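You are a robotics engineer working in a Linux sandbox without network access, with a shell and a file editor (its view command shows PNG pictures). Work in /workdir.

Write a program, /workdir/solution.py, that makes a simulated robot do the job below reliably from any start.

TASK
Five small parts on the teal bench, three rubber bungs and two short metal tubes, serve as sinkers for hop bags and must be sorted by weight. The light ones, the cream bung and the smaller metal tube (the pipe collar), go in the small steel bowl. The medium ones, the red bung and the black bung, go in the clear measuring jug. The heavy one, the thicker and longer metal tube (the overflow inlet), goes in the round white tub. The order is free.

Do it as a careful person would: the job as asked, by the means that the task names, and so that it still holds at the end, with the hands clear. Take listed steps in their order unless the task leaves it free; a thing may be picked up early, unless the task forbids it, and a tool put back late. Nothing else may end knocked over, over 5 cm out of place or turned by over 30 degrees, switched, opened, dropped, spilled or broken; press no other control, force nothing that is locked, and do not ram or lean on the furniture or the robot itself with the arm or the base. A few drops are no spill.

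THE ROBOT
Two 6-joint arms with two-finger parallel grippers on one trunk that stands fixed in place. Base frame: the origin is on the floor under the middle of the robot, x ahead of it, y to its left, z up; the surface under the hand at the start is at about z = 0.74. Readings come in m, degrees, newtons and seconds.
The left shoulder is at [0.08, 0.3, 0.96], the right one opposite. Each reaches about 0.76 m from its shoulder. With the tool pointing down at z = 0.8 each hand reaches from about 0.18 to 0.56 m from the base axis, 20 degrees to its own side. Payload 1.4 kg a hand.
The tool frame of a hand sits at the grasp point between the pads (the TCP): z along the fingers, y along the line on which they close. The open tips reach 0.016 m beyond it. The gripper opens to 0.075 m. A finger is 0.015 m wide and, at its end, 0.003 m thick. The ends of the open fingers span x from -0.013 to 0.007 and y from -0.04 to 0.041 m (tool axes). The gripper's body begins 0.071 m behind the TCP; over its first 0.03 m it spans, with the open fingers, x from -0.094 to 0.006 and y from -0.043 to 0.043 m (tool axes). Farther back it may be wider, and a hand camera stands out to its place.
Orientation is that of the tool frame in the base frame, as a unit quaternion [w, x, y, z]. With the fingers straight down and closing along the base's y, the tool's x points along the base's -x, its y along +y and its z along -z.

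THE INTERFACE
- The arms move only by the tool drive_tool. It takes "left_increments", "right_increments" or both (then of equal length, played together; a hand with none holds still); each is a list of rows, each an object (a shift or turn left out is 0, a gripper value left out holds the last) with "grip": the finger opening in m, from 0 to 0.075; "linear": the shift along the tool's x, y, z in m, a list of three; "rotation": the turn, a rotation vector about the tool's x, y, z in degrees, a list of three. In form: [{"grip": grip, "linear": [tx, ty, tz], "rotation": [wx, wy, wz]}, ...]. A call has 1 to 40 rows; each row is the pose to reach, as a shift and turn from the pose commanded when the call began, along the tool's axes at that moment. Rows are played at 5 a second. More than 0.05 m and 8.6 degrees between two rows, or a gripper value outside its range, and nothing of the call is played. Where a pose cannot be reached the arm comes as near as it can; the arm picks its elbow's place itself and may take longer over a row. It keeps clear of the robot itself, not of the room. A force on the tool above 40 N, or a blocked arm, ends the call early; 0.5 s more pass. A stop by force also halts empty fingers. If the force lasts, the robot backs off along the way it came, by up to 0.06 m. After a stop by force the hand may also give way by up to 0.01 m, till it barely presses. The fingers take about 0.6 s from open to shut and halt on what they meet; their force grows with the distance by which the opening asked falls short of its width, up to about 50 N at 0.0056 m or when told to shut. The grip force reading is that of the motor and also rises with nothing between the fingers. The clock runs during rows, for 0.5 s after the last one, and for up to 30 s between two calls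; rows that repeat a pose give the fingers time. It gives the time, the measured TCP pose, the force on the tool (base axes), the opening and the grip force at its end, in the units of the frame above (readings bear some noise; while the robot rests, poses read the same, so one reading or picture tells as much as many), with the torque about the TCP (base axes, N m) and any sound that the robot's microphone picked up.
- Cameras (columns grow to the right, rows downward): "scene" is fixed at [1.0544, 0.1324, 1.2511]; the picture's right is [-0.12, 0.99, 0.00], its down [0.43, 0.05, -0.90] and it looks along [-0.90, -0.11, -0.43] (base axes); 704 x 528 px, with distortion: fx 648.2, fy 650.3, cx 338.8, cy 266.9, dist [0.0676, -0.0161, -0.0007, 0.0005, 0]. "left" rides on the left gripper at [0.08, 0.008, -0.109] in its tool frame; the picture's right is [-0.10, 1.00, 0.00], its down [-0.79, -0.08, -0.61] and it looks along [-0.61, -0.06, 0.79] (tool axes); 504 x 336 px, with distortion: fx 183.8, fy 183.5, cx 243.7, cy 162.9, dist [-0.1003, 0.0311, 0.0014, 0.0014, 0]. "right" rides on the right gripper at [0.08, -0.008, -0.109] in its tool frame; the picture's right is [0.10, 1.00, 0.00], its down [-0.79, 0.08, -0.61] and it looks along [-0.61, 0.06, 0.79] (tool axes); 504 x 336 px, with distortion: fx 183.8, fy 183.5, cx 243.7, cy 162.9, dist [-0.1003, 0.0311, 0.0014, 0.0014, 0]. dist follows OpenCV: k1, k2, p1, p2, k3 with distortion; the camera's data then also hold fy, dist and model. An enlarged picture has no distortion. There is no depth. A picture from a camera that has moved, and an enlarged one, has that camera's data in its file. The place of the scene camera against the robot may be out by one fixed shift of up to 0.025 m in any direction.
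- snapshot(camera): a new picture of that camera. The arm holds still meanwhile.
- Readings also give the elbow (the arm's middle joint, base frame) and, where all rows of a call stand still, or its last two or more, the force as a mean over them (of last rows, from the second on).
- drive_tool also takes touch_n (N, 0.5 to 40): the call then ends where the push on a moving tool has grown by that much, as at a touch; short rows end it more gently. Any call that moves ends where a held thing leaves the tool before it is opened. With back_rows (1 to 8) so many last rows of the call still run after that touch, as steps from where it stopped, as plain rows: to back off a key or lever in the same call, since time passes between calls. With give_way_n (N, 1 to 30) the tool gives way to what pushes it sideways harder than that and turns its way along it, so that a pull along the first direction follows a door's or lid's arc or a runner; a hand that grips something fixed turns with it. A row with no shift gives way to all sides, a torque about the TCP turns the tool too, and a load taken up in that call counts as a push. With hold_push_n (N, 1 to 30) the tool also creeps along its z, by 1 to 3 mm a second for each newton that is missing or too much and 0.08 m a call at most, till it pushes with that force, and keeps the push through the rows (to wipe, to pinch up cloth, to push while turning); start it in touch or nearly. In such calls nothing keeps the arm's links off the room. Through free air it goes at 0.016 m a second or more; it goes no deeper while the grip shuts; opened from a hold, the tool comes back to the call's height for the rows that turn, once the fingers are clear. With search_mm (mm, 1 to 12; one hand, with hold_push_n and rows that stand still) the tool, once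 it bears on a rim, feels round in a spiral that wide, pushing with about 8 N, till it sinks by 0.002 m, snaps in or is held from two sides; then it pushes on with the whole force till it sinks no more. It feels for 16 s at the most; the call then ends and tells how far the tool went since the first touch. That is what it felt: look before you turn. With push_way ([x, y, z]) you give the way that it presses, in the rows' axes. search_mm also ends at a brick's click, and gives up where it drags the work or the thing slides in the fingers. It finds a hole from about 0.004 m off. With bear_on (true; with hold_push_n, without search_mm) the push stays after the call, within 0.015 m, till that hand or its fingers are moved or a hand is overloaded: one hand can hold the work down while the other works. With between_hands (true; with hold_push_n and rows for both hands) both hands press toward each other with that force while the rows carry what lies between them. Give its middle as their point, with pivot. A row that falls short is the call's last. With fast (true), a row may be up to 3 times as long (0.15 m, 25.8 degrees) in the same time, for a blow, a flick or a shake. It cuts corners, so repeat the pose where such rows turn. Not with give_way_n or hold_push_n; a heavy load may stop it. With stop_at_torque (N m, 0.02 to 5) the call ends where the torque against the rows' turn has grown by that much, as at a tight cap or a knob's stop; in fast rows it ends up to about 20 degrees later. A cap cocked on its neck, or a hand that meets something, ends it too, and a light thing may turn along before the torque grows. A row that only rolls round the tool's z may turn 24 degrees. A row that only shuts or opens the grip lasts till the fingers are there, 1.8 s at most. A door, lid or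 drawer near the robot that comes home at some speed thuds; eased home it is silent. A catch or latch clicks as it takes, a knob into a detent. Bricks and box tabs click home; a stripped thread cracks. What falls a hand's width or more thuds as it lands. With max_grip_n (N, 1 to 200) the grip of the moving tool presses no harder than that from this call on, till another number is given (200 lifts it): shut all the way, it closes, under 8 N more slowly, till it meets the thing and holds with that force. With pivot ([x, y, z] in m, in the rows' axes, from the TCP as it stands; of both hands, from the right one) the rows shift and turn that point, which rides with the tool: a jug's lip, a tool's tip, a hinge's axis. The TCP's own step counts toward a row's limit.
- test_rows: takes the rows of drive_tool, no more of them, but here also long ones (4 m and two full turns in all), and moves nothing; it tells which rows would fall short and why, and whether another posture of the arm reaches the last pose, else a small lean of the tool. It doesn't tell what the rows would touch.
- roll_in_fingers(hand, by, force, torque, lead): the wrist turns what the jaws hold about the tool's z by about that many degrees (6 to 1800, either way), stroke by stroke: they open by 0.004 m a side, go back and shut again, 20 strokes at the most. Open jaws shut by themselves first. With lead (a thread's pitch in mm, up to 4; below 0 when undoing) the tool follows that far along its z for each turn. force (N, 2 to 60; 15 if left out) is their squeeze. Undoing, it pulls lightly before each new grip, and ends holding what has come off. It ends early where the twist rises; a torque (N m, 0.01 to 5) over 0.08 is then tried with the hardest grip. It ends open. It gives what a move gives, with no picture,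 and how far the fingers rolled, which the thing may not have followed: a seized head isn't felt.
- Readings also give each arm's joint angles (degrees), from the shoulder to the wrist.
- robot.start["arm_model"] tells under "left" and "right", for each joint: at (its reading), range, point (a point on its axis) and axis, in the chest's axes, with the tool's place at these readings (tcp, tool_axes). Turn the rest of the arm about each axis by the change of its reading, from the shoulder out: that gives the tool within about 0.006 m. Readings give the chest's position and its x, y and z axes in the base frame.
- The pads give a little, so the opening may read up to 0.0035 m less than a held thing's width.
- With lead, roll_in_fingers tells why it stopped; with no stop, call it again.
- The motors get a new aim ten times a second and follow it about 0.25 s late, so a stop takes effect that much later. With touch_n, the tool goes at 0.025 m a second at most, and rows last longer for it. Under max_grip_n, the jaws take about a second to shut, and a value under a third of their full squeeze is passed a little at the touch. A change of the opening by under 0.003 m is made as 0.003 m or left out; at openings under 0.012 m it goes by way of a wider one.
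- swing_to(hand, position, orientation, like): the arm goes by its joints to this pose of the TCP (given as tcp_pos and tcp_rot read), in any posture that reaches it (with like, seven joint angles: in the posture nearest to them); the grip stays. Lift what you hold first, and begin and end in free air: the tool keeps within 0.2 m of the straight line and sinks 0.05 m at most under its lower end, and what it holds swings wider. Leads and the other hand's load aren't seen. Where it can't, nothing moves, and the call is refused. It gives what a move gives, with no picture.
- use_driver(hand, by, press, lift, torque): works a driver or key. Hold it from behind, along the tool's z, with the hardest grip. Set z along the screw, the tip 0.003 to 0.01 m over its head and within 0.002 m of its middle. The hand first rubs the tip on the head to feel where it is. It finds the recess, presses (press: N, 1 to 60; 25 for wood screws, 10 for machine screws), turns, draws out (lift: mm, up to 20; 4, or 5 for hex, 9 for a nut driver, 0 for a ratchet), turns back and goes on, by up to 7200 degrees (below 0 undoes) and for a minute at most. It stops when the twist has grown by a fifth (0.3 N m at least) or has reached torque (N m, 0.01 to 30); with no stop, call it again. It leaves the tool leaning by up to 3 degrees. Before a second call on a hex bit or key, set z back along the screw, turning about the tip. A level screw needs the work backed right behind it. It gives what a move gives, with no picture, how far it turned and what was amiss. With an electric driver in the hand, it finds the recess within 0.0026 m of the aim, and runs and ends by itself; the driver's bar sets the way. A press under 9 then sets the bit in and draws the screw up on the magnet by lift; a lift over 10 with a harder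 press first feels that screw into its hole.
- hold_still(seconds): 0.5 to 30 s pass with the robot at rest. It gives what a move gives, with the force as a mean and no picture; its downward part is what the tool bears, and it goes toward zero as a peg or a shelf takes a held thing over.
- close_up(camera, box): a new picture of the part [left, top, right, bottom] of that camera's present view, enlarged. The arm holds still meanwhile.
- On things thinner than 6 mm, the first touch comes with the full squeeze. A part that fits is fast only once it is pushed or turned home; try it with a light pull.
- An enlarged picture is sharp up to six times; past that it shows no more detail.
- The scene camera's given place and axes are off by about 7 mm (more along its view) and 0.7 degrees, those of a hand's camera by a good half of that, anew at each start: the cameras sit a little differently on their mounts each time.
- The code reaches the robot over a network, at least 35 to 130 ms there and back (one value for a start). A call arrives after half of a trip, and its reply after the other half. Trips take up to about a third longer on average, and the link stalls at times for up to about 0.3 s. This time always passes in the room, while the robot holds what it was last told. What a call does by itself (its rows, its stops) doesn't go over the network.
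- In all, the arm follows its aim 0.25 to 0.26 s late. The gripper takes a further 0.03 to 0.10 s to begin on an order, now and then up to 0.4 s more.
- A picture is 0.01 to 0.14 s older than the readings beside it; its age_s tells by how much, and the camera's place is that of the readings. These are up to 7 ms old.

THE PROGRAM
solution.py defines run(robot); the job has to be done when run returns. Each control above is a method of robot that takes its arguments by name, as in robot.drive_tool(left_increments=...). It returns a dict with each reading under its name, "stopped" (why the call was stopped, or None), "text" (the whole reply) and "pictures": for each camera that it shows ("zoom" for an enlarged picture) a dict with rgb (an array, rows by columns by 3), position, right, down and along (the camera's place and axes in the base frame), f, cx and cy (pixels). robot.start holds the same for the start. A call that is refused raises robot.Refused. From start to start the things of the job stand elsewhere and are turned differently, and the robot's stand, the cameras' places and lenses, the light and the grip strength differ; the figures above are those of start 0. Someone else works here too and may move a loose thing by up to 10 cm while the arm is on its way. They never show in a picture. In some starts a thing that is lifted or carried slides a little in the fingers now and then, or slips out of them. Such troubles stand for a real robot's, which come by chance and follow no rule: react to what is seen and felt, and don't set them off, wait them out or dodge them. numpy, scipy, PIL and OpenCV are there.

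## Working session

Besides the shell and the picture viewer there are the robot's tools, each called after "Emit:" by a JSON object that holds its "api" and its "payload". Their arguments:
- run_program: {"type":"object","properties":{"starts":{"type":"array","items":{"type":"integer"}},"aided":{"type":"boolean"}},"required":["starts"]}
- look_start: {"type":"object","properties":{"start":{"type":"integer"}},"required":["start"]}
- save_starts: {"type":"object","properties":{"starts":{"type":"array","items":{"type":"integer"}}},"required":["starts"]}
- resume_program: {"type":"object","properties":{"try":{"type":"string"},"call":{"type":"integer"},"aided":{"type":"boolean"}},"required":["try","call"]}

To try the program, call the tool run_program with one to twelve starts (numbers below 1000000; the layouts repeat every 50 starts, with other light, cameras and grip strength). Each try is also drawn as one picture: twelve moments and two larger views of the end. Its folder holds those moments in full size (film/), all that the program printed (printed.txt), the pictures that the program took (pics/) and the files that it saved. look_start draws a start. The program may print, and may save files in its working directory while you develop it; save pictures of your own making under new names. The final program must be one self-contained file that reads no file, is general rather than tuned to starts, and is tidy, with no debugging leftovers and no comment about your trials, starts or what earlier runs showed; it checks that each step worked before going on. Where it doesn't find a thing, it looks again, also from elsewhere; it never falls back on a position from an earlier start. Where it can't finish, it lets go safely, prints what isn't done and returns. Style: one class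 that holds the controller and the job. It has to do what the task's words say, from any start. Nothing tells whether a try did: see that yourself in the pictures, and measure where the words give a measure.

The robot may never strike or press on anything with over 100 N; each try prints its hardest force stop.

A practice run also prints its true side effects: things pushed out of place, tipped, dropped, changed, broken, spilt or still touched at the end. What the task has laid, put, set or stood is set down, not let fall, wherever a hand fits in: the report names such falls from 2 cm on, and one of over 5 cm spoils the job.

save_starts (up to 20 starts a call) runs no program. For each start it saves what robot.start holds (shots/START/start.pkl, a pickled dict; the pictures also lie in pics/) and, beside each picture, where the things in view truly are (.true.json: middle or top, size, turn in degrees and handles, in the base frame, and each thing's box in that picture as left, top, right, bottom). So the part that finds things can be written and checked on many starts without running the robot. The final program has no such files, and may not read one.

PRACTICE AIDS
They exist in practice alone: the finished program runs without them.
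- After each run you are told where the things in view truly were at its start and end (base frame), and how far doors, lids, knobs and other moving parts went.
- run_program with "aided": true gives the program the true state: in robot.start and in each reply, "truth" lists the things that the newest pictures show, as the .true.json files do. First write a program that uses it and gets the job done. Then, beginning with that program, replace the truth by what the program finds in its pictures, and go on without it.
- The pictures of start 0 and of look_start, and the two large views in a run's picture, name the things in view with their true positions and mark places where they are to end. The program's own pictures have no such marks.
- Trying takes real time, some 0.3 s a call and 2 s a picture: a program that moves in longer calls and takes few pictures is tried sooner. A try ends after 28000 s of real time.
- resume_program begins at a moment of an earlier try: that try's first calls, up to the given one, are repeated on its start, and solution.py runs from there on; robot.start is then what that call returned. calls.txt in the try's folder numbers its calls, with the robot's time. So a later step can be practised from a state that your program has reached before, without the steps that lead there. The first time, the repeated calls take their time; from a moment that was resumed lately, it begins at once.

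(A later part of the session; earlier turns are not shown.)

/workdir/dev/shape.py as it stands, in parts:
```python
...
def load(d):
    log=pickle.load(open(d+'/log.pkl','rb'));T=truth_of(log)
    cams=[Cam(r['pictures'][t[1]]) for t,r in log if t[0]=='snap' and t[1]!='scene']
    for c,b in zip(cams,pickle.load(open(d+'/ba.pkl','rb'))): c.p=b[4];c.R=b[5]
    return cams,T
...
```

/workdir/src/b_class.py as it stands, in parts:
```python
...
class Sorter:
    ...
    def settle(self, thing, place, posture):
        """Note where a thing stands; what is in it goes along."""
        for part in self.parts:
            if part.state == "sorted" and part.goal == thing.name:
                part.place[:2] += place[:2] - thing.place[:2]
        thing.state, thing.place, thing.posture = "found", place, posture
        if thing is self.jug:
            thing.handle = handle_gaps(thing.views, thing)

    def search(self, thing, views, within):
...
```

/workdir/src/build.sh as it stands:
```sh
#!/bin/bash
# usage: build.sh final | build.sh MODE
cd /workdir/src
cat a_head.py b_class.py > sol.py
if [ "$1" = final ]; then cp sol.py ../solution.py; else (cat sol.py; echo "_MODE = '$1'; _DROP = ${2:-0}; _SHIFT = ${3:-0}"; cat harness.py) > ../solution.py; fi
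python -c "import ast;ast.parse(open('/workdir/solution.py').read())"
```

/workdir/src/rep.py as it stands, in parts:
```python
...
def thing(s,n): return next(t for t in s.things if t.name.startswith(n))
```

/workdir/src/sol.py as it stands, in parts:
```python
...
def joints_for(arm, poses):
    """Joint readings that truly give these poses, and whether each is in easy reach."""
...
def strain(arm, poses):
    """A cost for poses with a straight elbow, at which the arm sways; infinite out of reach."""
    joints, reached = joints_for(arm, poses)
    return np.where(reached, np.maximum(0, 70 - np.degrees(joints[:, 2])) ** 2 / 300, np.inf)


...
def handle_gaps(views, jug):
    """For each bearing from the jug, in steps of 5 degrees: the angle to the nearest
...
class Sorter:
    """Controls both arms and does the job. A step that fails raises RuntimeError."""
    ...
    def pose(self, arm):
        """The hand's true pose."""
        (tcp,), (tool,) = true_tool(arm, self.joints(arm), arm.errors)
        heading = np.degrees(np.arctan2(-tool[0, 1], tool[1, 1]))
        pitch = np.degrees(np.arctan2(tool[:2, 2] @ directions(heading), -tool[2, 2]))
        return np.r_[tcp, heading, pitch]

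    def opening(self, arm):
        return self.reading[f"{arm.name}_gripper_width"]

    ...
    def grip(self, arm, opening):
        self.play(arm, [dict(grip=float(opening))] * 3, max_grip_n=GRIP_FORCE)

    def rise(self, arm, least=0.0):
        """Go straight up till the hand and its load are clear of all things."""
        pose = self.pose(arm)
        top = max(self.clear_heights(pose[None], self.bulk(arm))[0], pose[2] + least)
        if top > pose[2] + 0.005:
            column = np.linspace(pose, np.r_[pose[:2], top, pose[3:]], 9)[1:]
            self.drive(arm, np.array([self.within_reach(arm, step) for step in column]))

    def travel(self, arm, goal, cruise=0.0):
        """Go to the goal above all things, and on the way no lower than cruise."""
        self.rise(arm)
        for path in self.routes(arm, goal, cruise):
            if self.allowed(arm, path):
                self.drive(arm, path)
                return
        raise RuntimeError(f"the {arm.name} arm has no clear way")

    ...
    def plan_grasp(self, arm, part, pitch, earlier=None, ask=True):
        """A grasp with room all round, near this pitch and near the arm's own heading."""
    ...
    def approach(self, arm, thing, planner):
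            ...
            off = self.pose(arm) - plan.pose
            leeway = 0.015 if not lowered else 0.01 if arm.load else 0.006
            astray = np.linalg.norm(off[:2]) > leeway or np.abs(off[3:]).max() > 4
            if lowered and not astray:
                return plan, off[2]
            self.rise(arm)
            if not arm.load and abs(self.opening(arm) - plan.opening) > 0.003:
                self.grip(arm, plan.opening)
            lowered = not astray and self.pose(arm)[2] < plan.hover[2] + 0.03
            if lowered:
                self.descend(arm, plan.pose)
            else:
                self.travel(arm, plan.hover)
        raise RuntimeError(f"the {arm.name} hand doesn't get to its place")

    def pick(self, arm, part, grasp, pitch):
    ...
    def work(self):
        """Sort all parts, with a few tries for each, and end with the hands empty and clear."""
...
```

Emit:
{"api": "run_program", "payload": {"starts": [100,102,104,106,108,110,112,114], "aided": true}}

```text
start 100: the program ran to its end; ended at 472 s after 397 calls; force stops 0; side effects: none; picture: runs/019_start100/film.png
truly, at the start (base frame, m): pipe collar middle [0.31, 0.27, 0.749], turned -90.0 degrees; weighing bowl middle [0.445, 0.331, 0.763], turned -166.0 degrees; rubber bung middle [0.327, 0.199, 0.754], turned 122.0 degrees; rubber bung middle [0.197, -0.086, 0.754], turned -31.0 degrees; measuring jug middle [0.523, 0.073, 0.812], turned 100.0 degrees; rubber bung middle [0.272, 0.108, 0.754], turned 48.0 degrees; overflow inlet middle [0.3, -0.14, 0.753], turned -90.0 degrees; grist tub middle [0.478, -0.131, 0.783], turned -169.0 degrees; yeast glass middle [0.595, -0.31, 0.79], turned -90.0 degrees; teaspoon middle [0.47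, -0.47, 0.747], turned -85.0 degrees; lid middle [0.625, -0.11, 0.829], turned -83.0 degrees; hop jar middle [0.625, -0.11, 0.786], turned -83.0 degrees; grain scoop middle [0.665, 0.13, 0.761], turned -87.0 degrees; lid middle [0.55, -0.64, 0.859], turned -102.0 degrees; malt jar middle [0.55, -0.64, 0.801], turned -102.0 degrees; beer bottle middle [0.78, -0.38, 0.853], turned -67.0 degrees
truly, at the end (base frame, m): pipe collar middle [0.444, 0.309, 0.756], turned -92.0 degrees; weighing bowl middle [0.445, 0.331, 0.763], turned -166.0 degrees; rubber bung middle [0.443, 0.346, 0.761], turned 141.0 degrees; measuring jug middle [0.526, 0.071, 0.812], turned 100.0 degrees; overflow inlet middle [0.483, -0.132, 0.757], turned 105.0 degrees; grist tub middle [0.478, -0.131, 0.783], turned -169.0 degrees; teaspoon middle [0.47, -0.47, 0.747], turned -85.0 degrees; lid middle [0.55, -0.64, 0.859], turned -102.0 degrees; yeast glass middle [0.595, -0.31, 0.79], turned -90.0 degrees; malt jar middle [0.55, -0.64, 0.801], turned -102.0 degrees; crown cap middle [0.64, -0.44, 0.743], turned -90.0 degrees; crown cap middle [0.64, -0.5, 0.743], turned -90.0 degrees
truly, parts that move: kitchen scale tare button slides from 0 (shut) to 2 (open) mm: -0 at the start, -0 to -0 on the way, -0 at the end; capper bell slides from 0 (shut) to 32 (open) mm: 0 at the start, 0 to 0 on the way, 0 at the end
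Setback: the cream bung slipped out of the fingers.
Setback: the overflow inlet slipped out of the fingers.
Setback: the fingers missed the red bung.
calls 396 clock 472.0 cpu 91

start 102: the program ran to its end; ended at 396 s after 336 calls; force stops 0; side effects: none; picture: runs/019_start102/film.png
truly, at the start (base frame, m): pipe collar middle [0.31, 0.22, 0.749], turned -90.0 degrees; weighing bowl middle [0.441, 0.352, 0.763], turned 132.0 degrees; rubber bung middle [0.385, 0.095, 0.754], turned 164.0 degrees; rubber bung middle [0.395, -0.13, 0.754], turned -79.0 degrees; measuring jug middle [0.474, -0.013, 0.812], turned 179.0 degrees; rubber bung middle [0.295, -0.078, 0.754], turned 74.0 degrees; overflow inlet middle [0.3, -0.19, 0.753], turned -90.0 degrees; grist tub middle [0.447, -0.301, 0.783], turned -4.0 degrees; yeast glass middle [0.595, -0.36, 0.79], turned -90.0 degrees; lid middle [0.625, -0.16, 0.829], turned -83.0 degrees; hop jar middle [0.625, -0.16, 0.786], turned -83.0 degrees; teaspoon middle [0.47, -0.52, 0.747], turned -85.0 degrees; kitchen scale tare button middle [0.714, -0.175, 0.759], slid to -0.0 (shut 0.0, open 0.002); grain scoop middle [0.665, 0.08, 0.761], turned -87.0 degrees; crown cap middle [0.64, -0.55, 0.743], turned -90.0 degrees; grain bowl middle [0.779, 0.351, 0.79], turned -75.0 degrees
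truly, at the end (base frame, m): pipe collar middle [0.446, 0.333, 0.756], turned 104.0 degrees; weighing bowl middle [0.441, 0.352, 0.763], turned 132.0 degrees; rubber bung middle [0.436, 0.366, 0.761], turned -147.0 degrees; rubber bung middle [0.446, -0.081, 0.754], turned -86.0 degrees; measuring jug middle [0.476, -0.011, 0.812], turned 177.0 degrees; overflow inlet middle [0.431, -0.303, 0.757], turned -90.0 degrees; grist tub middle [0.447, -0.301, 0.783], turned -4.0 degrees; teaspoon middle [0.47, -0.52, 0.747], turned -85.0 degrees; yeast glass middle [0.595, -0.36, 0.79], turned -90.0 degrees; lid middle [0.55, -0.69, 0.859], turned -102.0 degrees; malt jar middle [0.55, -0.69, 0.801], turned -102.0 degrees; crown cap middle [0.64, -0.49, 0.743], turned -90.0 degrees; crown cap middle [0.64, -0.55, 0.743], turned -90.0 degrees; lid middle [0.625, -0.16, 0.829], turned -83.0 degrees
truly, parts that move: kitchen scale tare button slides from 0 (shut) to 2 (open) mm: -0 at the start, -0 to -0 on the way, -0 at the end
Setback: the cream bung slipped out of the fingers.
Setback: the pipe collar slipped out of the fingers.
Setback: the black bung slipped out of the fingers.
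Setback: the red bung slipped out of the fingers.
Setback: no hand can get at the red bung.
Setback: no hand can get at the red bung.
Setback: no hand can get at the red bung.
Setback: no hand can get at the red bung.
Setback: no hand can get at the red bung.
Setback: no hand can get at the red bung.
Setback: no hand can get at the red bung.
Setback: no hand can get at the red bung.
Not done: the red bung is not in the measuring jug.
calls 333 clock 396.1 cpu 84

start 104: the program ran to its end; ended at 428 s after 343 calls; force stops 0; side effects: none; picture: runs/019_start104/film.png
truly, at the start (base frame, m): pipe collar middle [0.36, 0.22, 0.749], turned -90.0 degrees; weighing bowl middle [0.438, 0.339, 0.763], turned 39.0 degrees; rubber bung middle [0.429, 0.101, 0.754], turned 155.0 degrees; rubber bung middle [0.24, -0.131, 0.754], turned -109.0 degrees; measuring jug middle [0.565, 0.057, 0.812], turned -101.0 degrees; rubber bung middle [0.244, -0.001, 0.754], turned 13.0 degrees; overflow inlet middle [0.35, -0.19, 0.753], turned -90.0 degrees; grist tub middle [0.473, -0.309, 0.783], turned 93.0 degrees; yeast glass middle [0.645, -0.36, 0.79], turned -90.0 degrees; teaspoon middle [0.52, -0.52, 0.747], turned -85.0 degrees; lid middle [0.675, -0.16, 0.829], turned -83.0 degrees; hop jar middle [0.675, -0.16, 0.786], turned -83.0 degrees; grain scoop middle [0.715, 0.08, 0.761], turned -87.0 degrees; crown cap middle [0.69, -0.55, 0.743], turned -90.0 degrees; kitchen scale tare button middle [0.764, -0.175, 0.759], slid to -0.0 (shut 0.0, open 0.002); lid middle [0.6, -0.69, 0.859], turned -102.0 degrees
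truly, at the end (base frame, m): pipe collar middle [0.439, 0.358, 0.756], turned -90.0 degrees; weighing bowl middle [0.438, 0.339, 0.763], turned 39.0 degrees; rubber bung middle [0.435, 0.322, 0.761], turned -171.0 degrees; measuring jug middle [0.569, 0.055, 0.812], turned -102.0 degrees; grist tub middle [0.473, -0.309, 0.783], turned 93.0 degrees; teaspoon middle [0.52, -0.52, 0.747], turned -85.0 degrees; middle bench drawer middle [0.4, -0.24, 0.628], slid to 0.0 (shut 0.0, open 0.34); yeast glass middle [0.645, -0.36, 0.79], turned -90.0 degrees; lid middle [0.6, -0.69, 0.859], turned -102.0 degrees; malt jar middle [0.6, -0.69, 0.801], turned -102.0 degrees
truly, parts that move: kitchen scale tare button slides from 0 (shut) to 2 (open) mm: -0 at the start, -0 to -0 on the way, -0 at the end; middle bench drawer slides from 0 (shut) to 340 (open) mm: 0 at the start, 0 to 0 on the way, 0 at the end
Setback: the pipe collar slipped out of the fingers.
Setback: the overflow inlet slipped out of the fingers.
calls 342 clock 427.5 cpu 104

start 106: the program ran to its end; ended at 475 s after 385 calls; force stops 0; side effects: none; picture: runs/019_start106/film.png
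truly, at the start (base frame, m): pipe collar middle [0.31, 0.27, 0.749], turned -90.0 degrees; weighing bowl middle [0.408, 0.407, 0.763], turned -96.0 degrees; rubber bung middle [0.274, 0.115, 0.754], turned -37.0 degrees; rubber bung middle [0.19, -0.084, 0.754], turned 100.0 degrees; measuring jug middle [0.488, 0.082, 0.812], turned -18.0 degrees; rubber bung middle [0.307, -0.049, 0.754], turned 54.0 degrees; overflow inlet middle [0.3, -0.14, 0.753], turned -90.0 degrees; grist tub middle [0.471, -0.114, 0.783], turned 17.0 degrees; yeast glass middle [0.595, -0.31, 0.79], turned -90.0 degrees; teaspoon middle [0.47, -0.47, 0.747], turned -85.0 degrees; lid middle [0.625, -0.11, 0.829], turned -83.0 degrees; hop jar middle [0.625, -0.11, 0.786], turned -83.0 degrees; grain scoop middle [0.665, 0.13, 0.761], turned -87.0 degrees; lid middle [0.55, -0.64, 0.859], turned -102.0 degrees; malt jar middle [0.55, -0.64, 0.801], turned -102.0 degrees; beer bottle middle [0.78, -0.38, 0.853], turned -67.0 degrees
truly, at the end (base frame, m): pipe collar middle [0.423, 0.399, 0.756], turned -41.0 degrees; weighing bowl middle [0.408, 0.407, 0.763], turned -96.0 degrees; rubber bung middle [0.404, 0.423, 0.763], turned 13.0 degrees; measuring jug middle [0.488, 0.082, 0.812], turned -18.0 degrees; overflow inlet middle [0.457, -0.123, 0.757], turned -61.0 degrees; grist tub middle [0.471, -0.114, 0.783], turned 17.0 degrees; teaspoon middle [0.47, -0.47, 0.747], turned -85.0 degrees; lid middle [0.55, -0.64, 0.859], turned -102.0 degrees; yeast glass middle [0.595, -0.31, 0.79], turned -90.0 degrees; malt jar middle [0.55, -0.64, 0.801], turned -102.0 degrees; crown cap middle [0.64, -0.44, 0.743], turned -90.0 degrees; crown cap middle [0.64, -0.5, 0.743], turned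 -90.0 degrees
truly, parts that move: kitchen scale tare button slides from 0 (shut) to 2 (open) mm: -0 at the start, -0 to -0 on the way, -0 at the end; capper bell slides from 0 (shut) to 32 (open) mm: 0 at the start, 0 to 0 on the way, 0 at the end; dial turns from 0 (shut) to 355 (open) degrees: 0 at the start, 0 to 0 on the way, 0 at the end
Setback: the cream bung slipped out of the fingers.
Setback: the pipe collar slipped out of the fingers.
Setback: the overflow inlet slipped out of the fingers.
calls 383 clock 475.2 cpu 94

start 108: the program ran to its end; ended at 1587 s after 945 calls; force stops 0; side effects: none; picture: runs/019_start108/film.png
truly, at the start (base frame, m): pipe collar middle [0.36, 0.27, 0.749], turned -90.0 degrees; weighing bowl middle [0.486, 0.377, 0.763], turned -109.0 degrees; rubber bung middle [0.427, 0.132, 0.754], turned 144.0 degrees; rubber bung middle [0.348, 0.012, 0.754], turned 3.0 degrees; measuring jug middle [0.575, 0.06, 0.812], turned 0.0 degrees; rubber bung middle [0.233, 0.1, 0.754], turned 93.0 degrees; overflow inlet middle [0.35, -0.14, 0.753], turned -90.0 degrees; grist tub middle [0.504, -0.142, 0.783], turned -116.0 degrees; left bench drawer middle [0.4, 0.26, 0.628], slid to 0.0 (shut 0.0, open 0.34); yeast glass middle [0.645, -0.31, 0.79], turned -90.0 degrees; teaspoon middle [0.52, -0.47, 0.747], turned -85.0 degrees; lid middle [0.675, -0.11, 0.829], turned -83.0 degrees; crown cap middle [0.69, -0.5, 0.743], turned -90.0 degrees; grain scoop middle [0.715, 0.13, 0.761], turned -87.0 degrees; lid middle [0.6, -0.64, 0.859], turned -102.0 degrees; malt jar middle [0.6, -0.64, 0.801], turned -102.0 degrees
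truly, at the end (base frame, m): pipe collar middle [0.48, 0.393, 0.756], turned -78.0 degrees; weighing bowl middle [0.486, 0.377, 0.763], turned -109.0 degrees; rubber bung middle [0.49, 0.361, 0.761], turned -176.0 degrees; measuring jug middle [0.578, 0.058, 0.812], turned 1.0 degrees; rubber bung middle [0.604, -0.079, 0.754], turned -5.0 degrees; overflow inlet middle [0.416, -0.195, 0.753], turned 161.0 degrees; grist tub middle [0.506, -0.141, 0.783], turned -116.0 degrees; teaspoon middle [0.52, -0.47, 0.747], turned -85.0 degrees; left bench drawer middle [0.4, 0.26, 0.628], slid to 0.0 (shut 0.0, open 0.34); lid middle [0.6, -0.64, 0.859], turned -102.0 degrees; yeast glass middle [0.645, -0.31, 0.79], turned -90.0 degrees; malt jar middle [0.6, -0.64, 0.801], turned -102.0 degrees
truly, parts that move: left bench drawer slides from 0 (shut) to 340 (open) mm: 0 at the start, 0 to 0 on the way, 0 at the end; kitchen scale tare button slides from 0 (shut) to 2 (open) mm: -0 at the start, -0 to -0 on the way, -0 at the end
Setback: the cream bung slipped out of the fingers.
Setback: the overflow inlet slipped out of the fingers.
Setback: the right hand doesn't get to its place.
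Setback: the right hand doesn't get to its place.
Setback: the black bung slipped out of the fingers.
Setback: the black bung is nowhere to be seen.
Setback: the black bung is nowhere to be seen.
Setback: the right hand doesn't get to its place.
Setback: the right hand doesn't get to its place.
Setback: the right hand doesn't get to its place.
Setback: the black bung is nowhere to be seen.
Setback: the black bung is nowhere to be seen.
Setback: the black bung is nowhere to be seen.
Setback: the right hand doesn't get to its place.
Setback: the right hand doesn't get to its place.
Setback: the right hand doesn't get to its place.
Setback: the black bung is nowhere to be seen.
Setback: the black bung is nowhere to be seen.
Setback: the black bung is nowhere to be seen.
Not done: the overflow inlet is not in the white tub.
Not done: the black bung is not in the measuring jug.
calls 943 clock 1587.0 cpu 667

start 110: the program ran to its end; ended at 537 s after 412 calls; force stops 0; side effects: none; picture: runs/019_start110/film.png
truly, at the start (base frame, m): pipe collar middle [0.36, 0.22, 0.749], turned -90.0 degrees; weighing bowl middle [0.532, 0.324, 0.763], turned -111.0 degrees; rubber bung middle [0.36, 0.167, 0.754], turned 96.0 degrees; rubber bung middle [0.407, -0.087, 0.754], turned -83.0 degrees; measuring jug middle [0.524, -0.025, 0.812], turned -86.0 degrees; rubber bung middle [0.44, 0.129, 0.754], turned 39.0 degrees; overflow inlet middle [0.35, -0.19, 0.753], turned -90.0 degrees; grist tub middle [0.514, -0.21, 0.783], turned 1.0 degrees; yeast glass middle [0.645, -0.36, 0.79], turned -90.0 degrees; teaspoon middle [0.52, -0.52, 0.747], turned -85.0 degrees; lid middle [0.675, -0.16, 0.829], turned -83.0 degrees; hop jar middle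 [0.675, -0.16, 0.786], turned -83.0 degrees; crown cap middle [0.69, -0.49, 0.743], turned -90.0 degrees; crown cap middle [0.69, -0.55, 0.743], turned -90.0 degrees; grain scoop middle [0.715, 0.08, 0.761], turned -87.0 degrees; kitchen scale tare button middle [0.764, -0.175, 0.759], slid to -0.0 (shut 0.0, open 0.002)
truly, at the end (base frame, m): pipe collar middle [0.532, 0.342, 0.756], turned -93.0 degrees; weighing bowl middle [0.532, 0.324, 0.763], turned -111.0 degrees; rubber bung middle [0.531, 0.308, 0.761], turned 171.0 degrees; measuring jug middle [0.526, -0.026, 0.812], turned -86.0 degrees; grist tub middle [0.514, -0.21, 0.783], turned 1.0 degrees; teaspoon middle [0.52, -0.52, 0.747], turned -85.0 degrees; middle bench drawer middle [0.4, -0.24, 0.628], slid to 0.0 (shut 0.0, open 0.34); yeast glass middle [0.645, -0.36, 0.79], turned -90.0 degrees; lid middle [0.6, -0.69, 0.859], turned -102.0 degrees; malt jar middle [0.6, -0.69, 0.801], turned -102.0 degrees
truly, parts that move: kitchen scale tare button slides from 0 (shut) to 2 (open) mm: -0 at the start, -0 to -0 on the way, -0 at the end; middle bench drawer slides from 0 (shut) to 340 (open) mm: 0 at the start, 0 to 0 on the way, 0 at the end
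Setback: the cream bung slipped out of the fingers.
Setback: the pipe collar slipped out of the fingers.
Setback: the overflow inlet slipped out of the fingers.
Setback: the black bung slipped out of the fingers.
calls 409 clock 537.4 cpu 111

start 112: the program ran to its end; ended at 425 s after 337 calls; force stops 0; side effects: none; picture: runs/019_start112/film.png
truly, at the start (base frame, m): pipe collar middle [0.36, 0.22, 0.749], turned -90.0 degrees; weighing bowl middle [0.47, 0.241, 0.763], turned 101.0 degrees; rubber bung middle [0.253, 0.147, 0.754], turned 162.0 degrees; rubber bung middle [0.313, -0.114, 0.754], turned 106.0 degrees; measuring jug middle [0.556, 0.057, 0.812], turned -78.0 degrees; rubber bung middle [0.429, 0.064, 0.754], turned -98.0 degrees; overflow inlet middle [0.35, -0.19, 0.753], turned -90.0 degrees; grist tub middle [0.519, -0.229, 0.783], turned -92.0 degrees; yeast glass middle [0.645, -0.36, 0.79], turned -90.0 degrees; teaspoon middle [0.52, -0.52, 0.747], turned -85.0 degrees; lid middle [0.675, -0.16, 0.829], turned -83.0 degrees; hop jar middle [0.675, -0.16, 0.786], turned -83.0 degrees; grain scoop middle [0.715, 0.08, 0.761], turned -87.0 degrees; kitchen scale tare button middle [0.764, -0.175, 0.759], slid to -0.0 (shut 0.0, open 0.002); crown cap middle [0.69, -0.55, 0.743], turned -90.0 degrees; lid middle [0.6, -0.69, 0.859], turned -102.0 degrees
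truly, at the end (base frame, m): pipe collar middle [0.464, 0.22, 0.756], turned -106.0 degrees; weighing bowl middle [0.47, 0.241, 0.763], turned 101.0 degrees; rubber bung middle [0.474, 0.256, 0.761], turned -130.0 degrees; measuring jug middle [0.558, 0.056, 0.812], turned -79.0 degrees; overflow inlet middle [0.52, -0.232, 0.757], turned -75.0 degrees; grist tub middle [0.519, -0.229, 0.783], turned -92.0 degrees; teaspoon middle [0.52, -0.52, 0.747], turned -85.0 degrees; middle bench drawer middle [0.4, -0.24, 0.628], slid to 0.0 (shut 0.0, open 0.34); yeast glass middle [0.645, -0.36, 0.79], turned -90.0 degrees; lid middle [0.6, -0.69, 0.859], turned -102.0 degrees; malt jar middle [0.6, -0.69, 0.801], turned -102.0 degrees
truly, parts that move: kitchen scale tare button slides from 0 (shut) to 2 (open) mm: -0 at the start, -0 to -0 on the way, -0 at the end; capper bell slides from 0 (shut) to 32 (open) mm: 0 at the start, 0 to 0 on the way, 0 at the end; middle bench drawer slides from 0 (shut) to 340 (open) mm: 0 at the start, 0 to 0 on the way, 0 at the end
Setback: the cream bung slipped out of the fingers.
Setback: the pipe collar slipped out of the fingers.
calls 336 clock 424.8 cpu 90

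start 114: the program ran to its end; ended at 391 s after 315 calls; force stops 0; side effects: none; picture: runs/019_start114/film.png
truly, at the start (base frame, m): pipe collar middle [0.36, 0.22, 0.749], turned -90.0 degrees; weighing bowl middle [0.56, 0.189, 0.763], turned -84.0 degrees; rubber bung middle [0.358, 0.106, 0.754], turned 13.0 degrees; rubber bung middle [0.315, -0.121, 0.754], turned 134.0 degrees; measuring jug middle [0.564, -0.026, 0.812], turned 172.0 degrees; rubber bung middle [0.396, -0.059, 0.754], turned -110.0 degrees; overflow inlet middle [0.35, -0.19, 0.753], turned -90.0 degrees; grist tub middle [0.492, -0.237, 0.783], turned -78.0 degrees; yeast glass middle [0.645, -0.36, 0.79], turned -90.0 degrees; teaspoon middle [0.52, -0.52, 0.747], turned -85.0 degrees; lid middle [0.675, -0.16, 0.829], turned -83.0 degrees; hop jar middle [0.675, -0.16, 0.786], turned -83.0 degrees; crown cap middle [0.69, -0.49, 0.743], turned -90.0 degrees; grain scoop middle [0.715, 0.08, 0.761], turned -87.0 degrees; kitchen scale tare button middle [0.764, -0.175, 0.759], slid to -0.0 (shut 0.0, open 0.002); crown cap middle [0.69, -0.55, 0.743], turned -90.0 degrees
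truly, at the end (base frame, m): pipe collar middle [0.564, 0.21, 0.756], turned -101.0 degrees; weighing bowl middle [0.56, 0.189, 0.763], turned -84.0 degrees; rubber bung middle [0.554, 0.172, 0.761], turned 28.0 degrees; measuring jug middle [0.567, -0.023, 0.812], turned 170.0 degrees; grist tub middle [0.492, -0.237, 0.783], turned -78.0 degrees; teaspoon middle [0.52, -0.52, 0.747], turned -85.0 degrees; middle bench drawer middle [0.4, -0.24, 0.628], slid to 0.0 (shut 0.0, open 0.34); yeast glass middle [0.645, -0.36, 0.79], turned -90.0 degrees; lid middle [0.6, -0.69, 0.859], turned -102.0 degrees; malt jar middle [0.6, -0.69, 0.801], turned -102.0 degrees
truly, parts that move: kitchen scale tare button slides from 0 (shut) to 2 (open) mm: -0 at the start, -0 to -0 on the way, -0 at the end; left bench drawer slides from 0 (shut) to 340 (open) mm: 0 at the start, 0 to 0 on the way, 0 at the end; dial turns from 0 (shut) to 355 (open) degrees: 0 at the start, 0 to 0 on the way, 0 at the end; middle bench drawer slides from 0 (shut) to 340 (open) mm: 0 at the start, 0 to 0 on the way, 0 at the end
Setback: the red bung slipped out of the fingers.
calls 315 clock 391.4 cpu 85
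```

```bash
cd /workdir; grep -n -A22 "INJECTED DROP red" runs/019_start102/trace.txt | cut -c1-200
```

```text
191:[320 t= 366.6]    INJECTED DROP red bung [0.4531, -0.0671, 0.9564] None ['heard: thud']
192-[321 t= 374.6]       in hand red bung [127.  -4. 145.] w 0.0002 [0.446, -0.081, 0.754] 0
193-[321 t= 374.6] !! sort RuntimeError('the red bung slipped out of the fingers')
194-[324 t= 378.1] search red bung views 1 within 0.12 score 0.39 [ 0.448 -0.08   0.   ] upright (0.2s)
195-[324 t= 378.1] look r [ 0.361 -0.298  0.948  0.264 -0.179] stray 0.8mm 0.19 tied | white*-0,-3 steel.+1,-0 measu*+2,-2 red? (1.0s)
196-[327 t= 381.7] search red bung views 2 within 0.12 score 0.39 [ 0.448 -0.08   0.   ] upright (0.2s)
197-[327 t= 381.7] look r [  0.498  -0.302   0.973 -15.2    27.339] stray 0.7mm 0.16 tied | white*+0,-3 steel.+1,-0 measu.+2,-2 red? (0.8s)
198-[330 t= 385.6] search red bung views 3 within 0.12 score 0.46 [ 0.447 -0.08   0.   ] upright (0.2s)
199-[330 t= 385.6] look r [ 0.47  -0.103  0.969 28.98  29.601] stray 0.8mm 0.27 tied | white.+0,-3 steel*+1,-0 measu*+2,-1 red*+1,+1 (0.7s)
200-[330 t= 385.6] !! sort RuntimeError('no hand can get at the red bung')
201-[330 t= 385.6] !! sort RuntimeError('no hand can get at the red bung')
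202-[330 t= 385.6] !! sort RuntimeError('no hand can get at the red bung')
203-[330 t= 385.6] !! sort RuntimeError('no hand can get at the red bung')
204-[330 t= 385.6] !! sort RuntimeError('no hand can get at the red bung')
205-[330 t= 385.6] !! sort RuntimeError('no hand can get at the red bung')
206-[330 t= 385.6] !! sort RuntimeError('no hand can get at the red bung')
207-[330 t= 385.6] !! sort RuntimeError('no hand can get at the red bung')
208-[332 t= 396.1] cpu 84.385269824
```

```bash
cd /workdir; grep -n -A48 "INJECTED DROP overflow" runs/019_start108/trace.txt | cut -c1-200
```

```text
99:[178 t= 223.5]    INJECTED DROP overflow inlet [0.4197, -0.1369, 0.8897] None []
100-[179 t= 230.5]       in hand overflow inlet [ 62. -56. 115.] w 0.0 [0.416, -0.195, 0.753] 90
101-[179 t= 230.5]       truth white tub [0.504, -0.142, 0.783] -> [0.506, -0.141, 0.783] -116.0 0
102-[179 t= 230.5] !! sort RuntimeError('the overflow inlet slipped out of the fingers')
103-[182 t= 233.4] search overflow inlet views 1 within 0.12 score 0.43 [ 0.418 -0.194 71.398] lying (0.1s)
104-[182 t= 233.4] look r [ 0.361 -0.299  0.944  0.234 -1.165] stray 0.9mm 0.13 tied | white*-0,-5 steel.+1,+1 measu*+1,-2 black.+0,-1 red*+0,-0 overf? (0.9s)
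105-[185 t= 236.9] search overflow inlet views 2 within 0.12 score 0.43 [ 0.418 -0.194 71.398] lying (0.1s)
106-[185 t= 236.9] look r [  0.498  -0.301   0.979 -14.92   27.679] stray 0.4mm 0.16 tied | white*-0,-4 steel.+1,+1 measu.+1,-2 black.+0,-1 red.+0,-0 overf? (0.6s)
107-[188 t= 240.8] search overflow inlet views 3 within 0.12 score 0.43 [ 0.418 -0.194 71.398] lying (0.1s)
108-[188 t= 240.8] search overflow inlet views 3 within None score 0.43 [ 0.418 -0.194 71.398] lying (0.9s)
109-[188 t= 240.8] look r [ 0.472 -0.102  0.97  29.393 30.188] stray 0.6mm 0.20 tied | white*+0,-4 steel*+1,+1 measu*+1,-1 black.+0,-1 red.+0,-0 overf? (1.5s)
110-[191 t= 246.3] search overflow inlet views 4 within 0.12 score 0.43 [ 0.418 -0.194 71.398] lying (0.1s)
111-[191 t= 246.3] search overflow inlet views 4 within None score 0.43 [ 0.418 -0.194 71.398] lying (1.0s)
112-[191 t= 246.3] look r [ 0.3   -0.02   0.96  84.797  4.958] stray 0.5mm 0.15 tied | white*+0,-3 steel*+1,+1 measu*+2,-1 black*+0,-1 red*+0,+0 overf? (1.8s)
113-[194 t= 252.2] search overflow inlet views 5 within 0.12 score 0.53 [ 0.417 -0.197 71.177] lying (0.1s)
114-[194 t= 252.2] look r [ 0.272 -0.058  0.945 21.109 -5.279] stray 1.1mm 0.23 tied | white*+1,-3 steel*+1,+1 measu.+2,-1 black*+0,-1 red*+1,+0 overf*+1,-2 (0.8s)
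115-[194 t= 252.2] choose_arm === overflow inlet [ 0.417 -0.197 71.177] lying right pitch 20.0 (0.1s)
116-[195 t= 254.8] grip 0.075 -> 0.0749 0.0N (0.0s)
117-[198 t= 260.1] look r [ 0.405 -0.227  0.931 70.476 54.973] stray 0.5mm 0.10 tied | white*+2,-2 steel.+1,+1 measu.+2,-1 black.+0,-1 red*+1,+0 overf.+1,-2 (0.4s)
118-[199 t= 260.1] plan_grasp [ 0.408 -0.226  0.77  71.177 55.   ] hover 0.820 open 0.052 cost 4.8 (0.0s)
119-[200 t= 262.5] grip 0.052 -> 0.0521 0.0N (0.0s)
120-[203 t= 264.6] look r [ 0.412 -0.227  0.825 70.963 55.381] stray 0.5mm 0.28 tied | white.+2,-2 steel.+1,+1 measu.+2,-1 black.+0,-1 red.+1,+0 overf.+1,-2 (0.4s)
121-[204 t= 264.6] plan_grasp [ 0.408 -0.226  0.77  71.177 55.   ] hover 0.820 open 0.052 cost 4.8 (0.0s)
122-[208 t= 268.3] look r [ 0.413 -0.226  0.829 71.156 55.218] stray 0.5mm 0.27 tied | white.+2,-2 steel.+1,+1 measu.+2,-1 black.+0,-1 red.+1,+0 overf*+1,-3 (0.3s)
123-[209 t= 268.3] plan_grasp [ 0.408 -0.226  0.77  72.131 55.   ] hover 0.820 open 0.052 cost 4.9 (0.0s)
124-[213 t= 272.0] look r [ 0.412 -0.226  0.828 72.321 54.989] stray 0.5mm 0.23 tied | white.+2,-2 steel.+1,+1 measu.+2,-1 black.+0,-1 red.+1,+0 overf*+0,-3 (0.4s)
125-[214 t= 272.0] plan_grasp [ 0.407 -0.226  0.77  72.403 55.   ] hover 0.820 open 0.052 cost 4.9 (0.0s)
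126-[218 t= 275.8] look r [ 0.413 -0.227  0.83  72.423 55.168] stray 0.4mm 0.18 tied | white.+2,-2 steel.+1,+1 measu.+2,-1 black.+0,-1 red.+1,+0 overf*-1,-3 (0.4s)
127-[219 t= 275.8] plan_grasp [ 0.407 -0.227  0.77  74.115 55.   ] hover 0.820 open 0.052 cost 5.0 (0.0s)
128-[223 t= 279.6] look r [ 0.411 -0.226  0.829 74.111 55.149] stray 0.8mm 0.13 tied | white.+2,-2 steel.+1,+1 measu.+2,-1 black.+0,-1 red.+1,+0 overf*-2,-3 (0.4s)
129-[224 t= 279.6] plan_grasp [ 0.407 -0.227  0.77  74.851 55.   ] hover 0.820 open 0.052 cost 4.9 (0.0s)
130-[228 t= 283.3] look r [ 0.412 -0.226  0.829 74.943 55.28 ] stray 0.9mm 0.07 tied | white.+2,-2 steel.+1,+1 measu.+2,-1 black.+0,-1 red.+1,+0 overf*-2,-3 (0.4s)
131-[229 t= 283.3] plan_grasp [ 0.406 -0.227  0.77  74.695 55.   ] hover 0.820 open 0.052 cost 4.9 (0.0s)
132-[233 t= 287.1] look r [ 0.411 -0.227  0.829 74.732 55.255] stray 0.7mm 0.06 tied | white.+2,-2 steel.+1,+1 measu.+2,-1 black.+0,-1 red.+1,+0 overf*-2,-3 (0.4s)
133-[234 t= 287.1] plan_grasp [ 0.406 -0.226  0.77  74.515 55.   ] hover 0.820 open 0.052 cost 4.9 (0.0s)
134-[237 t= 290.8] !! sort RuntimeError("the right hand doesn't get to its place")
135-[238 t= 292.4] choose_arm === overflow inlet [ 0.414 -0.198 74.515] lying right pitch 20.0 (0.1s)
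136-[239 t= 293.8] grip 0.075 -> 0.0749 0.1N (0.0s)
137-[243 t= 296.8] look r [ 0.405 -0.227  0.929 74.422 55.399] stray 0.5mm 0.05 tied | white*+1,-2 steel.+1,+1 measu.+2,-1 black.+0,-1 red*+0,+0 overf.-2,-3 (0.4s)
138-[244 t= 296.8] plan_grasp [ 0.406 -0.226  0.77  74.515 55.   ] hover 0.820 open 0.052 cost 4.8 (0.0s)
139-[245 t= 299.2] grip 0.052 -> 0.0521 0.1N (0.0s)
140-[248 t= 301.3] look r [ 0.412 -0.227  0.829 74.538 55.569] stray 0.3mm 0.09 tied | white.+1,-2 steel.+1,+1 measu.+2,-1 black.+0,-1 red.+0,+0 overf.-2,-3 (0.4s)
141-[249 t= 301.3] plan_grasp [ 0.406 -0.226  0.77  74.515 55.   ] hover 0.820 open 0.052 cost 4.8 (0.0s)
142-[253 t= 305.1] look r [ 0.412 -0.227  0.83  74.584 55.284] stray 0.2mm 0.11 tied | white.+1,-2 steel.+1,+1 measu.+2,-1 black.+0,-1 red.+0,+0 overf*-2,-2 (0.4s)
143-[254 t= 305.1] plan_grasp [ 0.406 -0.226  0.77  74.197 55.   ] hover 0.820 open 0.052 cost 4.9 (0.0s)
144-[258 t= 308.9] look r [ 0.411 -0.227  0.831 74.444 55.269] stray 0.8mm 0.17 tied | white.+1,-2 steel.+1,+1 measu.+2,-1 black.+0,-1 red.+0,+0 overf*-2,-2 (0.4s)
145-[259 t= 308.9] plan_grasp [ 0.406 -0.226  0.77  73.597 55.   ] hover 0.820 open 0.052 cost 4.9 (0.0s)
146-[263 t= 312.6] look r [ 0.411 -0.226  0.829 73.535 55.398] stray 0.9mm 0.17 tied | white.+1,-2 steel.+1,+1 measu.+2,-1 black.+0,-1 red.+0,+0 overf*-2,-2 (0.3s)
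147-[264 t= 312.6] plan_grasp [ 0.406 -0.226  0.77  73.807 55.   ] hover 0.820 open 0.052 cost 4.8 (0.0s)
```

```bash
cd /workdir/src; python - <<'EOF'
s=open('b_class.py').read()
old='''            self.rise(arm)
            if not arm.load and abs(self.opening(arm) - plan.opening) > 0.003:
                self.grip(arm, plan.opening)
            lowered = not astray and self.pose(arm)[2] < plan.hover[2] + 0.03
            if lowered:
'''
new='''            lowered = not astray and self.pose(arm)[2] < plan.hover[2] + 0.03
            if not lowered:
                self.rise(arm)
            if not arm.load and abs(self.opening(arm) - plan.opening) > 0.003:
                self.grip(arm, plan.opening)
            if lowered:
'''
assert s.count(old)==1
cp=open('/tmp/sol_019.py','w').write(open('sol.py').read())
open('b_class.py','w').write(s.replace(old,new))
EOF
cat cover.py; cat cover2.py; cat coversum.py
cat > /tmp/state.py <<'EOF'
"""Feed a log to the program that made it, up to a call; pickle the sorter's state."""
import sys,pickle,importlib.util,numpy as np
run,stop=sys.argv[1],int(sys.argv[2])
src=open(f'/workdir/runs/{run}/solution.py').read().split("\n_MODE = ")[0]
g={};exec(src,g)
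log=pickle.load(open(f'/workdir/runs/{run}/log.pkl','rb'))
class Stop(BaseException): pass
class R:
    class Refused(Exception): pass
    def __init__(s): s.i=0;s.start=log[0][2]
    def __getattr__(s,name):
        def call(**kw):
            s.i+=1
            if s.i>stop: raise Stop
            n,k,r=log[s.i];assert n==name,(s.i,n,name);return r
        return call
S=g['Sorter'](R())
try: S.work()
except Stop: pass
d=dict(S.__dict__);d.pop('robot');pickle.dump(d,open(f'/tmp/state_{run}_{stop}.pkl','wb'))
EOF
cd /workdir; export OMP_NUM_THREADS=1 OPENBLAS_NUM_THREADS=1; (python /tmp/state.py 019_start102 330 | tail -2) ; ls -la /tmp/state_*
```

```text
from rep import *
import json,glob
def layout(n):
    st=pickle.load(open(f'/workdir/shots/{n}/start.pkl','rb'));T={}
    for f in glob.glob(f'/workdir/shots/{n}/pics/*.true.json'): truth_update(T,{'truth':json.load(open(f))['things']})
    s=sol.Sorter(NS(start=st,test_rows=lambda **k:{'text':''}))
    for t in s.things:
        if t.name not in T: return None
        t.state='found';t.place=np.r_[T[t.name][:2],T[t.name][3]+90]
    b=np.arange(0,360,5);s.jug.handle=np.maximum(0,np.abs((b-T['measuring jug'][3]+180)%360-180)-5)
    s.T=T
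    return s
def gaps(s,p):
    sk=sol.skin(p)[:,:2];g={}
    for o in s.things:
        if o is not p: g[o.name]=sol.gap_to(o,sk).min()
    h=s.jug.place[:2]+np.outer([0.07,0.08,0.092],sol.directions(s.T['measuring jug'][3]))
    g['handle']=np.linalg.norm(sk[:,None]-h,axis=-1).min()-0.008
    return g
if __name__=='__main__':
    rng=np.random.default_rng(int(sys.argv[1]));res=[]
    for n in range(int(sys.argv[1]),30,2):
        s=layout(n)
        if s is None: print(n,'incomplete');continue
        o=[]
        for p in s.parts:
            v=s.vessels[p.goal]
            try:
                arm,g,pitch=s.choose_arm(p,v);o.append(f"{arm.name[0]} c{g.cost:.1f} p{g.pose[4]:.0f}/{s.reaching_pitch(arm,v)}")
            except RuntimeError: o.append('NONE')
        print(n,' | '.join(o),flush=True)
        for p in s.parts:
            p0=p.place.copy()
            for k in range(6):
                p.place=p0+np.r_[rng.uniform(0.04,0.1)*sol.directions(rng.uniform(0,360)),rng.uniform(-20,20)]
                g=gaps(s,p);name=min(g,key=g.get)
                if g[name]<0.004 or p.place[0]<s.T['pipe collar'][0]-0.125: continue
                try: arm,gr,pitch=s.choose_arm(p,s.vessels[p.goal]);c=gr.cost;relay=s.reaching_pitch(arm,s.vessels[p.goal]) is None
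                except RuntimeError: c=np.inf;relay=False
                res.append((n,p.name,p.place.copy(),name,g[name],c,relay))
            p.place=p0;p.state='held'
    pickle.dump(res,open(f'/tmp/cover{sys.argv[1]}.pkl','wb'))
from cover import *
# parts dropped next to vessels, any posture
rng=np.random.default_rng(int(sys.argv[1]));res=[]
for n in range(int(sys.argv[1]),30,2):
    s=layout(n)
    if s is None: continue
    for p in s.parts:
        p0=p.place.copy();v=s.vessels[p.goal]
        for k in range(4):
            f=rng.uniform(0.2,0.8)
            p.place=np.r_[(1-f)*p0[:2]+f*v.place[:2]+rng.normal(0,0.05,2),rng.uniform(0,360) if p.postures is sol.BUNG else p0[2]+rng.normal(0,25)];p.posture=rng.choice(p.postures)
            g=gaps(s,p);name=min(g,key=g.get)
            if g[name]<-0.006 or (g[name]<=0 and name not in s.vessels) or p.place[0]<0.19: continue
            try: arm,gr,pitch=s.choose_arm(p,v);c=gr.cost;relay=s.reaching_pitch(arm,v) is None
            except RuntimeError: c=np.inf;relay=False
            res.append((n,p.name+' '+p.posture,p.place.copy(),name,g[name],c,relay))
        p.place=p0;p.state='held'
pickle.dump(res,open(f'/tmp/cover{sys.argv[1]}.pkl','wb'))
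import pickle,numpy as np
np.set_printoptions(suppress=True,precision=3)
R=pickle.load(open('/tmp/cover0.pkl','rb'))+pickle.load(open('/tmp/cover1.pkl','rb'))
print(len(R),'none',sum(np.isinf(r[5]) for r in R),'relay',sum(r[6] for r in R),'tight',sum(5<r[5]<np.inf for r in R))
for r in R:
    if np.isinf(r[5]): print(r[0],r[1],r[2],r[3],round(r[4]*1000))
Setback: no hand can get at the red bung.
Setback: no hand can get at the red bung.
-rw-r--r-- 1 agent agent 170829685 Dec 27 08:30 /tmp/state_019_start102_330.pkl
```

```bash
cd /workdir; grep -n -A3 "INJECTED DROP black" runs/019_start108/trace.txt | cut -c1-160;  grep -n "search black" runs/019_start108/trace.txt | cut -c1-140 | awk '{k=$0; sub(/.*score/,"",k); print}' | head -30
```

```text
170:[310 t= 357.6]    INJECTED DROP black bung [0.4231, 0.042, 0.9107] None ['heard: thud']
171-[311 t= 366.4]       in hand black bung [-113.   52.  229.] w 0.0008 [0.604, -0.079, 0.754] 180
172-[311 t= 366.4] !! sort RuntimeError('the black bung slipped out of the fingers')
173-[314 t= 370.4] search black bung views 1 within 0.12 score -0.59 [  0.489  -0.086 353.102] lying (0.1s)
4:[ 40 t=  49.9] search black bung views 14 within None score 0.58 [0.233 0.099 0.   ] upright (6.8s)
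173:[314 t= 370.4] search black bung views 1 within 0.12 score -0.59 [  0.489  -0.086 353.102] lying (0.1s)
175:[317 t= 373.9] search black bung views 2 within 0.12 score -0.59 [  0.489  -0.086 353.102] lying (0.1s)
177:[320 t= 377.7] search black bung views 3 within 0.12 score -inf [ 0.426  0.041 26.805] upright (0.0s)
178:[320 t= 377.7] search black bung views 3 within None score -0.01 [ 0.605 -0.077  0.   ] upright (1.1s)
180:[323 t= 383.4] search black bung views 4 within 0.12 score -inf [ 0.426  0.041 26.805] upright (0.1s)
181:[323 t= 383.4] search black bung views 4 within None score 0.35 [0.203 0.097 0.   ] upright (1.5s)
183:[326 t= 389.7] search black bung views 5 within 0.12 score -inf [ 0.426  0.041 26.805] upright (0.1s)
184:[326 t= 389.7] search black bung views 5 within None score 0.13 [0.202 0.081 0.   ] upright (2.3s)
186:[329 t= 397.2] search black bung views 6 within 0.12 score -inf [ 0.426  0.041 26.805] upright (0.1s)
187:[329 t= 397.2] search black bung views 6 within None score 0.13 [0.202 0.081 0.   ] upright (2.6s)
189:[334 t= 408.3] search black bung views 6 within 0.12 score -inf [ 0.426  0.041 26.805] upright (0.1s)
190:[334 t= 408.3] search black bung views 6 within None score 0.11 [ 0.606 -0.081  0.   ] inverted (2.8s)
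192:[337 t= 414.7] search black bung views 6 within 0.12 score -inf [ 0.426  0.041 26.805] upright (0.1s)
193:[337 t= 414.7] search black bung views 6 within None score 0.18 [0.199 0.093 0.   ] inverted (2.6s)
195:[340 t= 421.1] search black bung views 6 within 0.12 score -inf [ 0.426  0.041 26.805] upright (0.1s)
196:[340 t= 421.1] search black bung views 6 within None score 0.18 [0.199 0.093 0.   ] inverted (2.7s)
198:[343 t= 428.5] search black bung views 6 within 0.12 score -inf [ 0.426  0.041 26.805] upright (0.1s)
199:[343 t= 428.5] search black bung views 6 within None score 0.16 [0.2   0.096 0.   ] upright (2.8s)
201:[346 t= 436.4] search black bung views 6 within 0.12 score -inf [ 0.426  0.041 26.805] upright (0.1s)
202:[346 t= 436.4] search black bung views 6 within None score 0.15 [0.2   0.091 0.   ] inverted (2.8s)
204:[349 t= 444.3] search black bung views 6 within 0.12 score -inf [ 0.426  0.041 26.805] upright (0.1s)
205:[349 t= 444.3] search black bung views 6 within None score 0.17 [0.201 0.072 0.   ] upright (3.1s)
208:[352 t= 451.9] search black bung views 6 within 0.12 score -inf [ 0.426  0.041 26.805] upright (0.1s)
209:[352 t= 451.9] search black bung views 6 within None score 0.15 [0.2   0.091 0.   ] inverted (3.1s)
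211:[355 t= 458.5] search black bung views 6 within 0.12 score -inf [ 0.426  0.041 26.805] upright (0.1s)
212:[355 t= 458.5] search black bung views 6 within None score 0.15 [0.2   0.091 0.   ] inverted (3.1s)
214:[358 t= 465.5] search black bung views 6 within 0.12 score -inf [ 0.426  0.041 26.805] upright (0.1s)
215:[358 t= 465.5] search black bung views 6 within None score 0.15 [0.2   0.091 0.   ] inverted (2.9s)
217:[361 t= 473.1] search black bung views 6 within 0.12 score -inf [ 0.426  0.041 26.805] upright (0.1s)
```

```bash
cd /workdir/src; ./build.sh work 0 0; export OMP_NUM_THREADS=1 OPENBLAS_NUM_THREADS=1; cat > /tmp/dbg.py <<'EOF'
import sys,pickle,numpy as np
sys.path.insert(0,'/workdir/src');import sol
from sol import *
np.set_printoptions(suppress=True,precision=3,linewidth=200)
S=Sorter.__new__(Sorter);S.__dict__.update(pickle.load(open('/tmp/state_019_start102_330.pkl','rb')))
part=S.parts[-1];print(part.place,part.posture,S.jug.place,np.flatnonzero(S.jug.handle==0)*5)
arm=S.arms[1]
old=Sorter.choose
def choose(self,arm,poses,hovers,openings,costs,earlier,ask):
    f=np.flatnonzero(np.isfinite(costs));print(arm.name,len(costs),'room for',len(f))
    for k in f:
        top=poses[k].copy();top[2]=hovers[k]+0.01
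        print(poses[k],'%.3f %.3f %.1f'%(hovers[k],openings[k],costs[k]),strain(arm,np.array([poses[k],top])),np.degrees(joints_for(arm,np.array([poses[k],top]))[0]).round().tolist())
    return old(self,arm,poses,hovers,openings,costs,earlier,ask)
Sorter.choose=choose
for arm in S.arms: print(S.plan_grasp(arm,part,15,ask=False))
print(np.degrees(arm.limits).T)
EOF
python /tmp/dbg.py; cd /workdir; grep -h "views 14 within None" runs/01[3-9]*/trace.txt | sed -E 's/.*search (.*) views 14 within None score ([-0-9.inf]+).*/\2 \1/' | sort -n | head -20 | tr '\n' ';'
```

```text
[ 0.447 -0.08   0.   ] upright [ 0.492 -0.013  0.   ] [ 10  15  20  25  30  35  40  45  50  95 175 215 220 225 230 235 240]
left 330 room for 0
None
right 330 room for 0
None
[[-142.  -82.   35.  -82.    8. -112.]
 [ 167.  112.  169.   82.  172.  112.]]
0.53 black bung;0.54 black bung;0.58 black bung;0.60 white tub;0.60 white tub;0.60 white tub;0.61 white tub;0.62 measuring jug;0.62 measuring jug;0.62 red bung;0.63 measuring jug;0.63 measuring jug;0.63 measuring jug;0.63 white tub;0.65 measuring jug;0.65 measuring jug;0.65 measuring jug;0.66 measuring jug;0.66 measuring jug;0.67 measuring jug;
```

```bash
cd /workdir/src; python - <<'EOF'
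s=open('b_class.py').read()
old='''            thing.handle = handle_gaps(thing.views, thing)
'''
new='''            unmoved = thing.origin is not None and np.linalg.norm(place[:2] - thing.origin) < 0.012
            thing.handle = handle_gaps(thing.views + (self.survey if unmoved else []), thing)
'''
assert s.count(old)==1
open('b_class.py','w').write(s.replace(old,new))
EOF
./build.sh work 0 0; export OMP_NUM_THREADS=1 OPENBLAS_NUM_THREADS=1; sed -i 's/^arm=S.arms\[1\]/S.settle(S.jug,S.jug.place,"upright");print(np.flatnonzero(S.jug.handle==0)*5)/' /tmp/dbg.py; python /tmp/dbg.py | cut -c1-220 | head -24; cd /workdir; grep -E "(bung|collar|inlet) views 14 within None score 0.[0-6]" runs/01[3-9]*/trace.txt | cut -c1-140
```

```text
[ 0.447 -0.08   0.   ] upright [ 0.492 -0.013  0.   ] [ 10  15  20  25  30  35  40  45  50  95 175 215 220 225 230 235 240]
[10 15 20]
left 330 room for 4
[   0.45    -0.076    0.765 -120.     -25.   ] 0.940 0.068 14.2 [inf inf] [[54.0, 36.0, 138.0, 324.0, 112.0, -59.0], [52.0, 11.0, 138.0, 344.0, 106.0, -57.0]]
[   0.449   -0.076    0.765 -105.     -25.   ] 0.940 0.067 14.0 [inf inf] [[52.0, 31.0, 133.0, 341.0, 107.0, -46.0], [51.0, 11.0, 141.0, 341.0, 103.0, -43.0]]
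[ 0.443 -0.087  0.77  60.    55.   ] 0.935 0.068 7.5 [inf inf] [[58.0, 55.0, 152.0, 288.0, 147.0, 129.0], [59.0, 19.0, 148.0, 329.0, 151.0, 125.0]]
[ 0.443 -0.087  0.77  60.    55.   ] 0.935 0.056 12.5 [inf inf] [[58.0, 55.0, 152.0, 288.0, 147.0, 129.0], [59.0, 19.0, 148.0, 329.0, 151.0, 125.0]]
None
right 330 room for 2
[ 0.443 -0.087  0.77  60.    55.   ] 0.935 0.068 6.7 [0. 0.] [[20.0, 35.0, 130.0, -34.0, 58.0, -26.0], [20.0, 8.0, 117.0, 6.0, 58.0, -26.0]]
[ 0.443 -0.087  0.77  60.    55.   ] 0.935 0.056 11.7 [0. 0.] [[20.0, 35.0, 130.0, -34.0, 58.0, -26.0], [20.0, 8.0, 117.0, 6.0, 58.0, -26.0]]
namespace(pose=array([ 0.443, -0.087,  0.77 , 60.   , 55.   ]), hover=array([ 0.443, -0.087,  0.935, 60.   , 55.   ]), cost=np.float64(6.671282205882111), opening=np.float64(0.06799999999999998))
[[-142.  -82.   35.  -82.    8. -112.]
 [ 167.  112.  169.   82.  172.  112.]]
runs/013_start6/trace.txt:[ 40 t=  47.3] search red bung views 14 within None score 0.62 [ 0.189 -0.086  0.   ] upright (3.7s)
runs/015_start58/trace.txt:[ 40 t=  46.0] search black bung views 14 within None score 0.54 [0.233 0.098 0.   ] upright (7.5s)
runs/016_start58/trace.txt:[ 40 t=  45.8] search black bung views 14 within None score 0.53 [0.233 0.098 0.   ] upright (7.0s)
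runs/019_start104/trace.txt:[ 40 t=  49.5] search black bung views 14 within None score 0.68 [ 0.244 -0.002  0.   ] upright (8.4s)
runs/019_start106/trace.txt:[ 40 t=  50.4] search red bung views 14 within None score 0.67 [ 0.189 -0.087  0.   ] upright (0.8s)
runs/019_start108/trace.txt:[ 40 t=  49.9] search black bung views 14 within None score 0.58 [0.233 0.099 0.   ] upright (6.8s)
```

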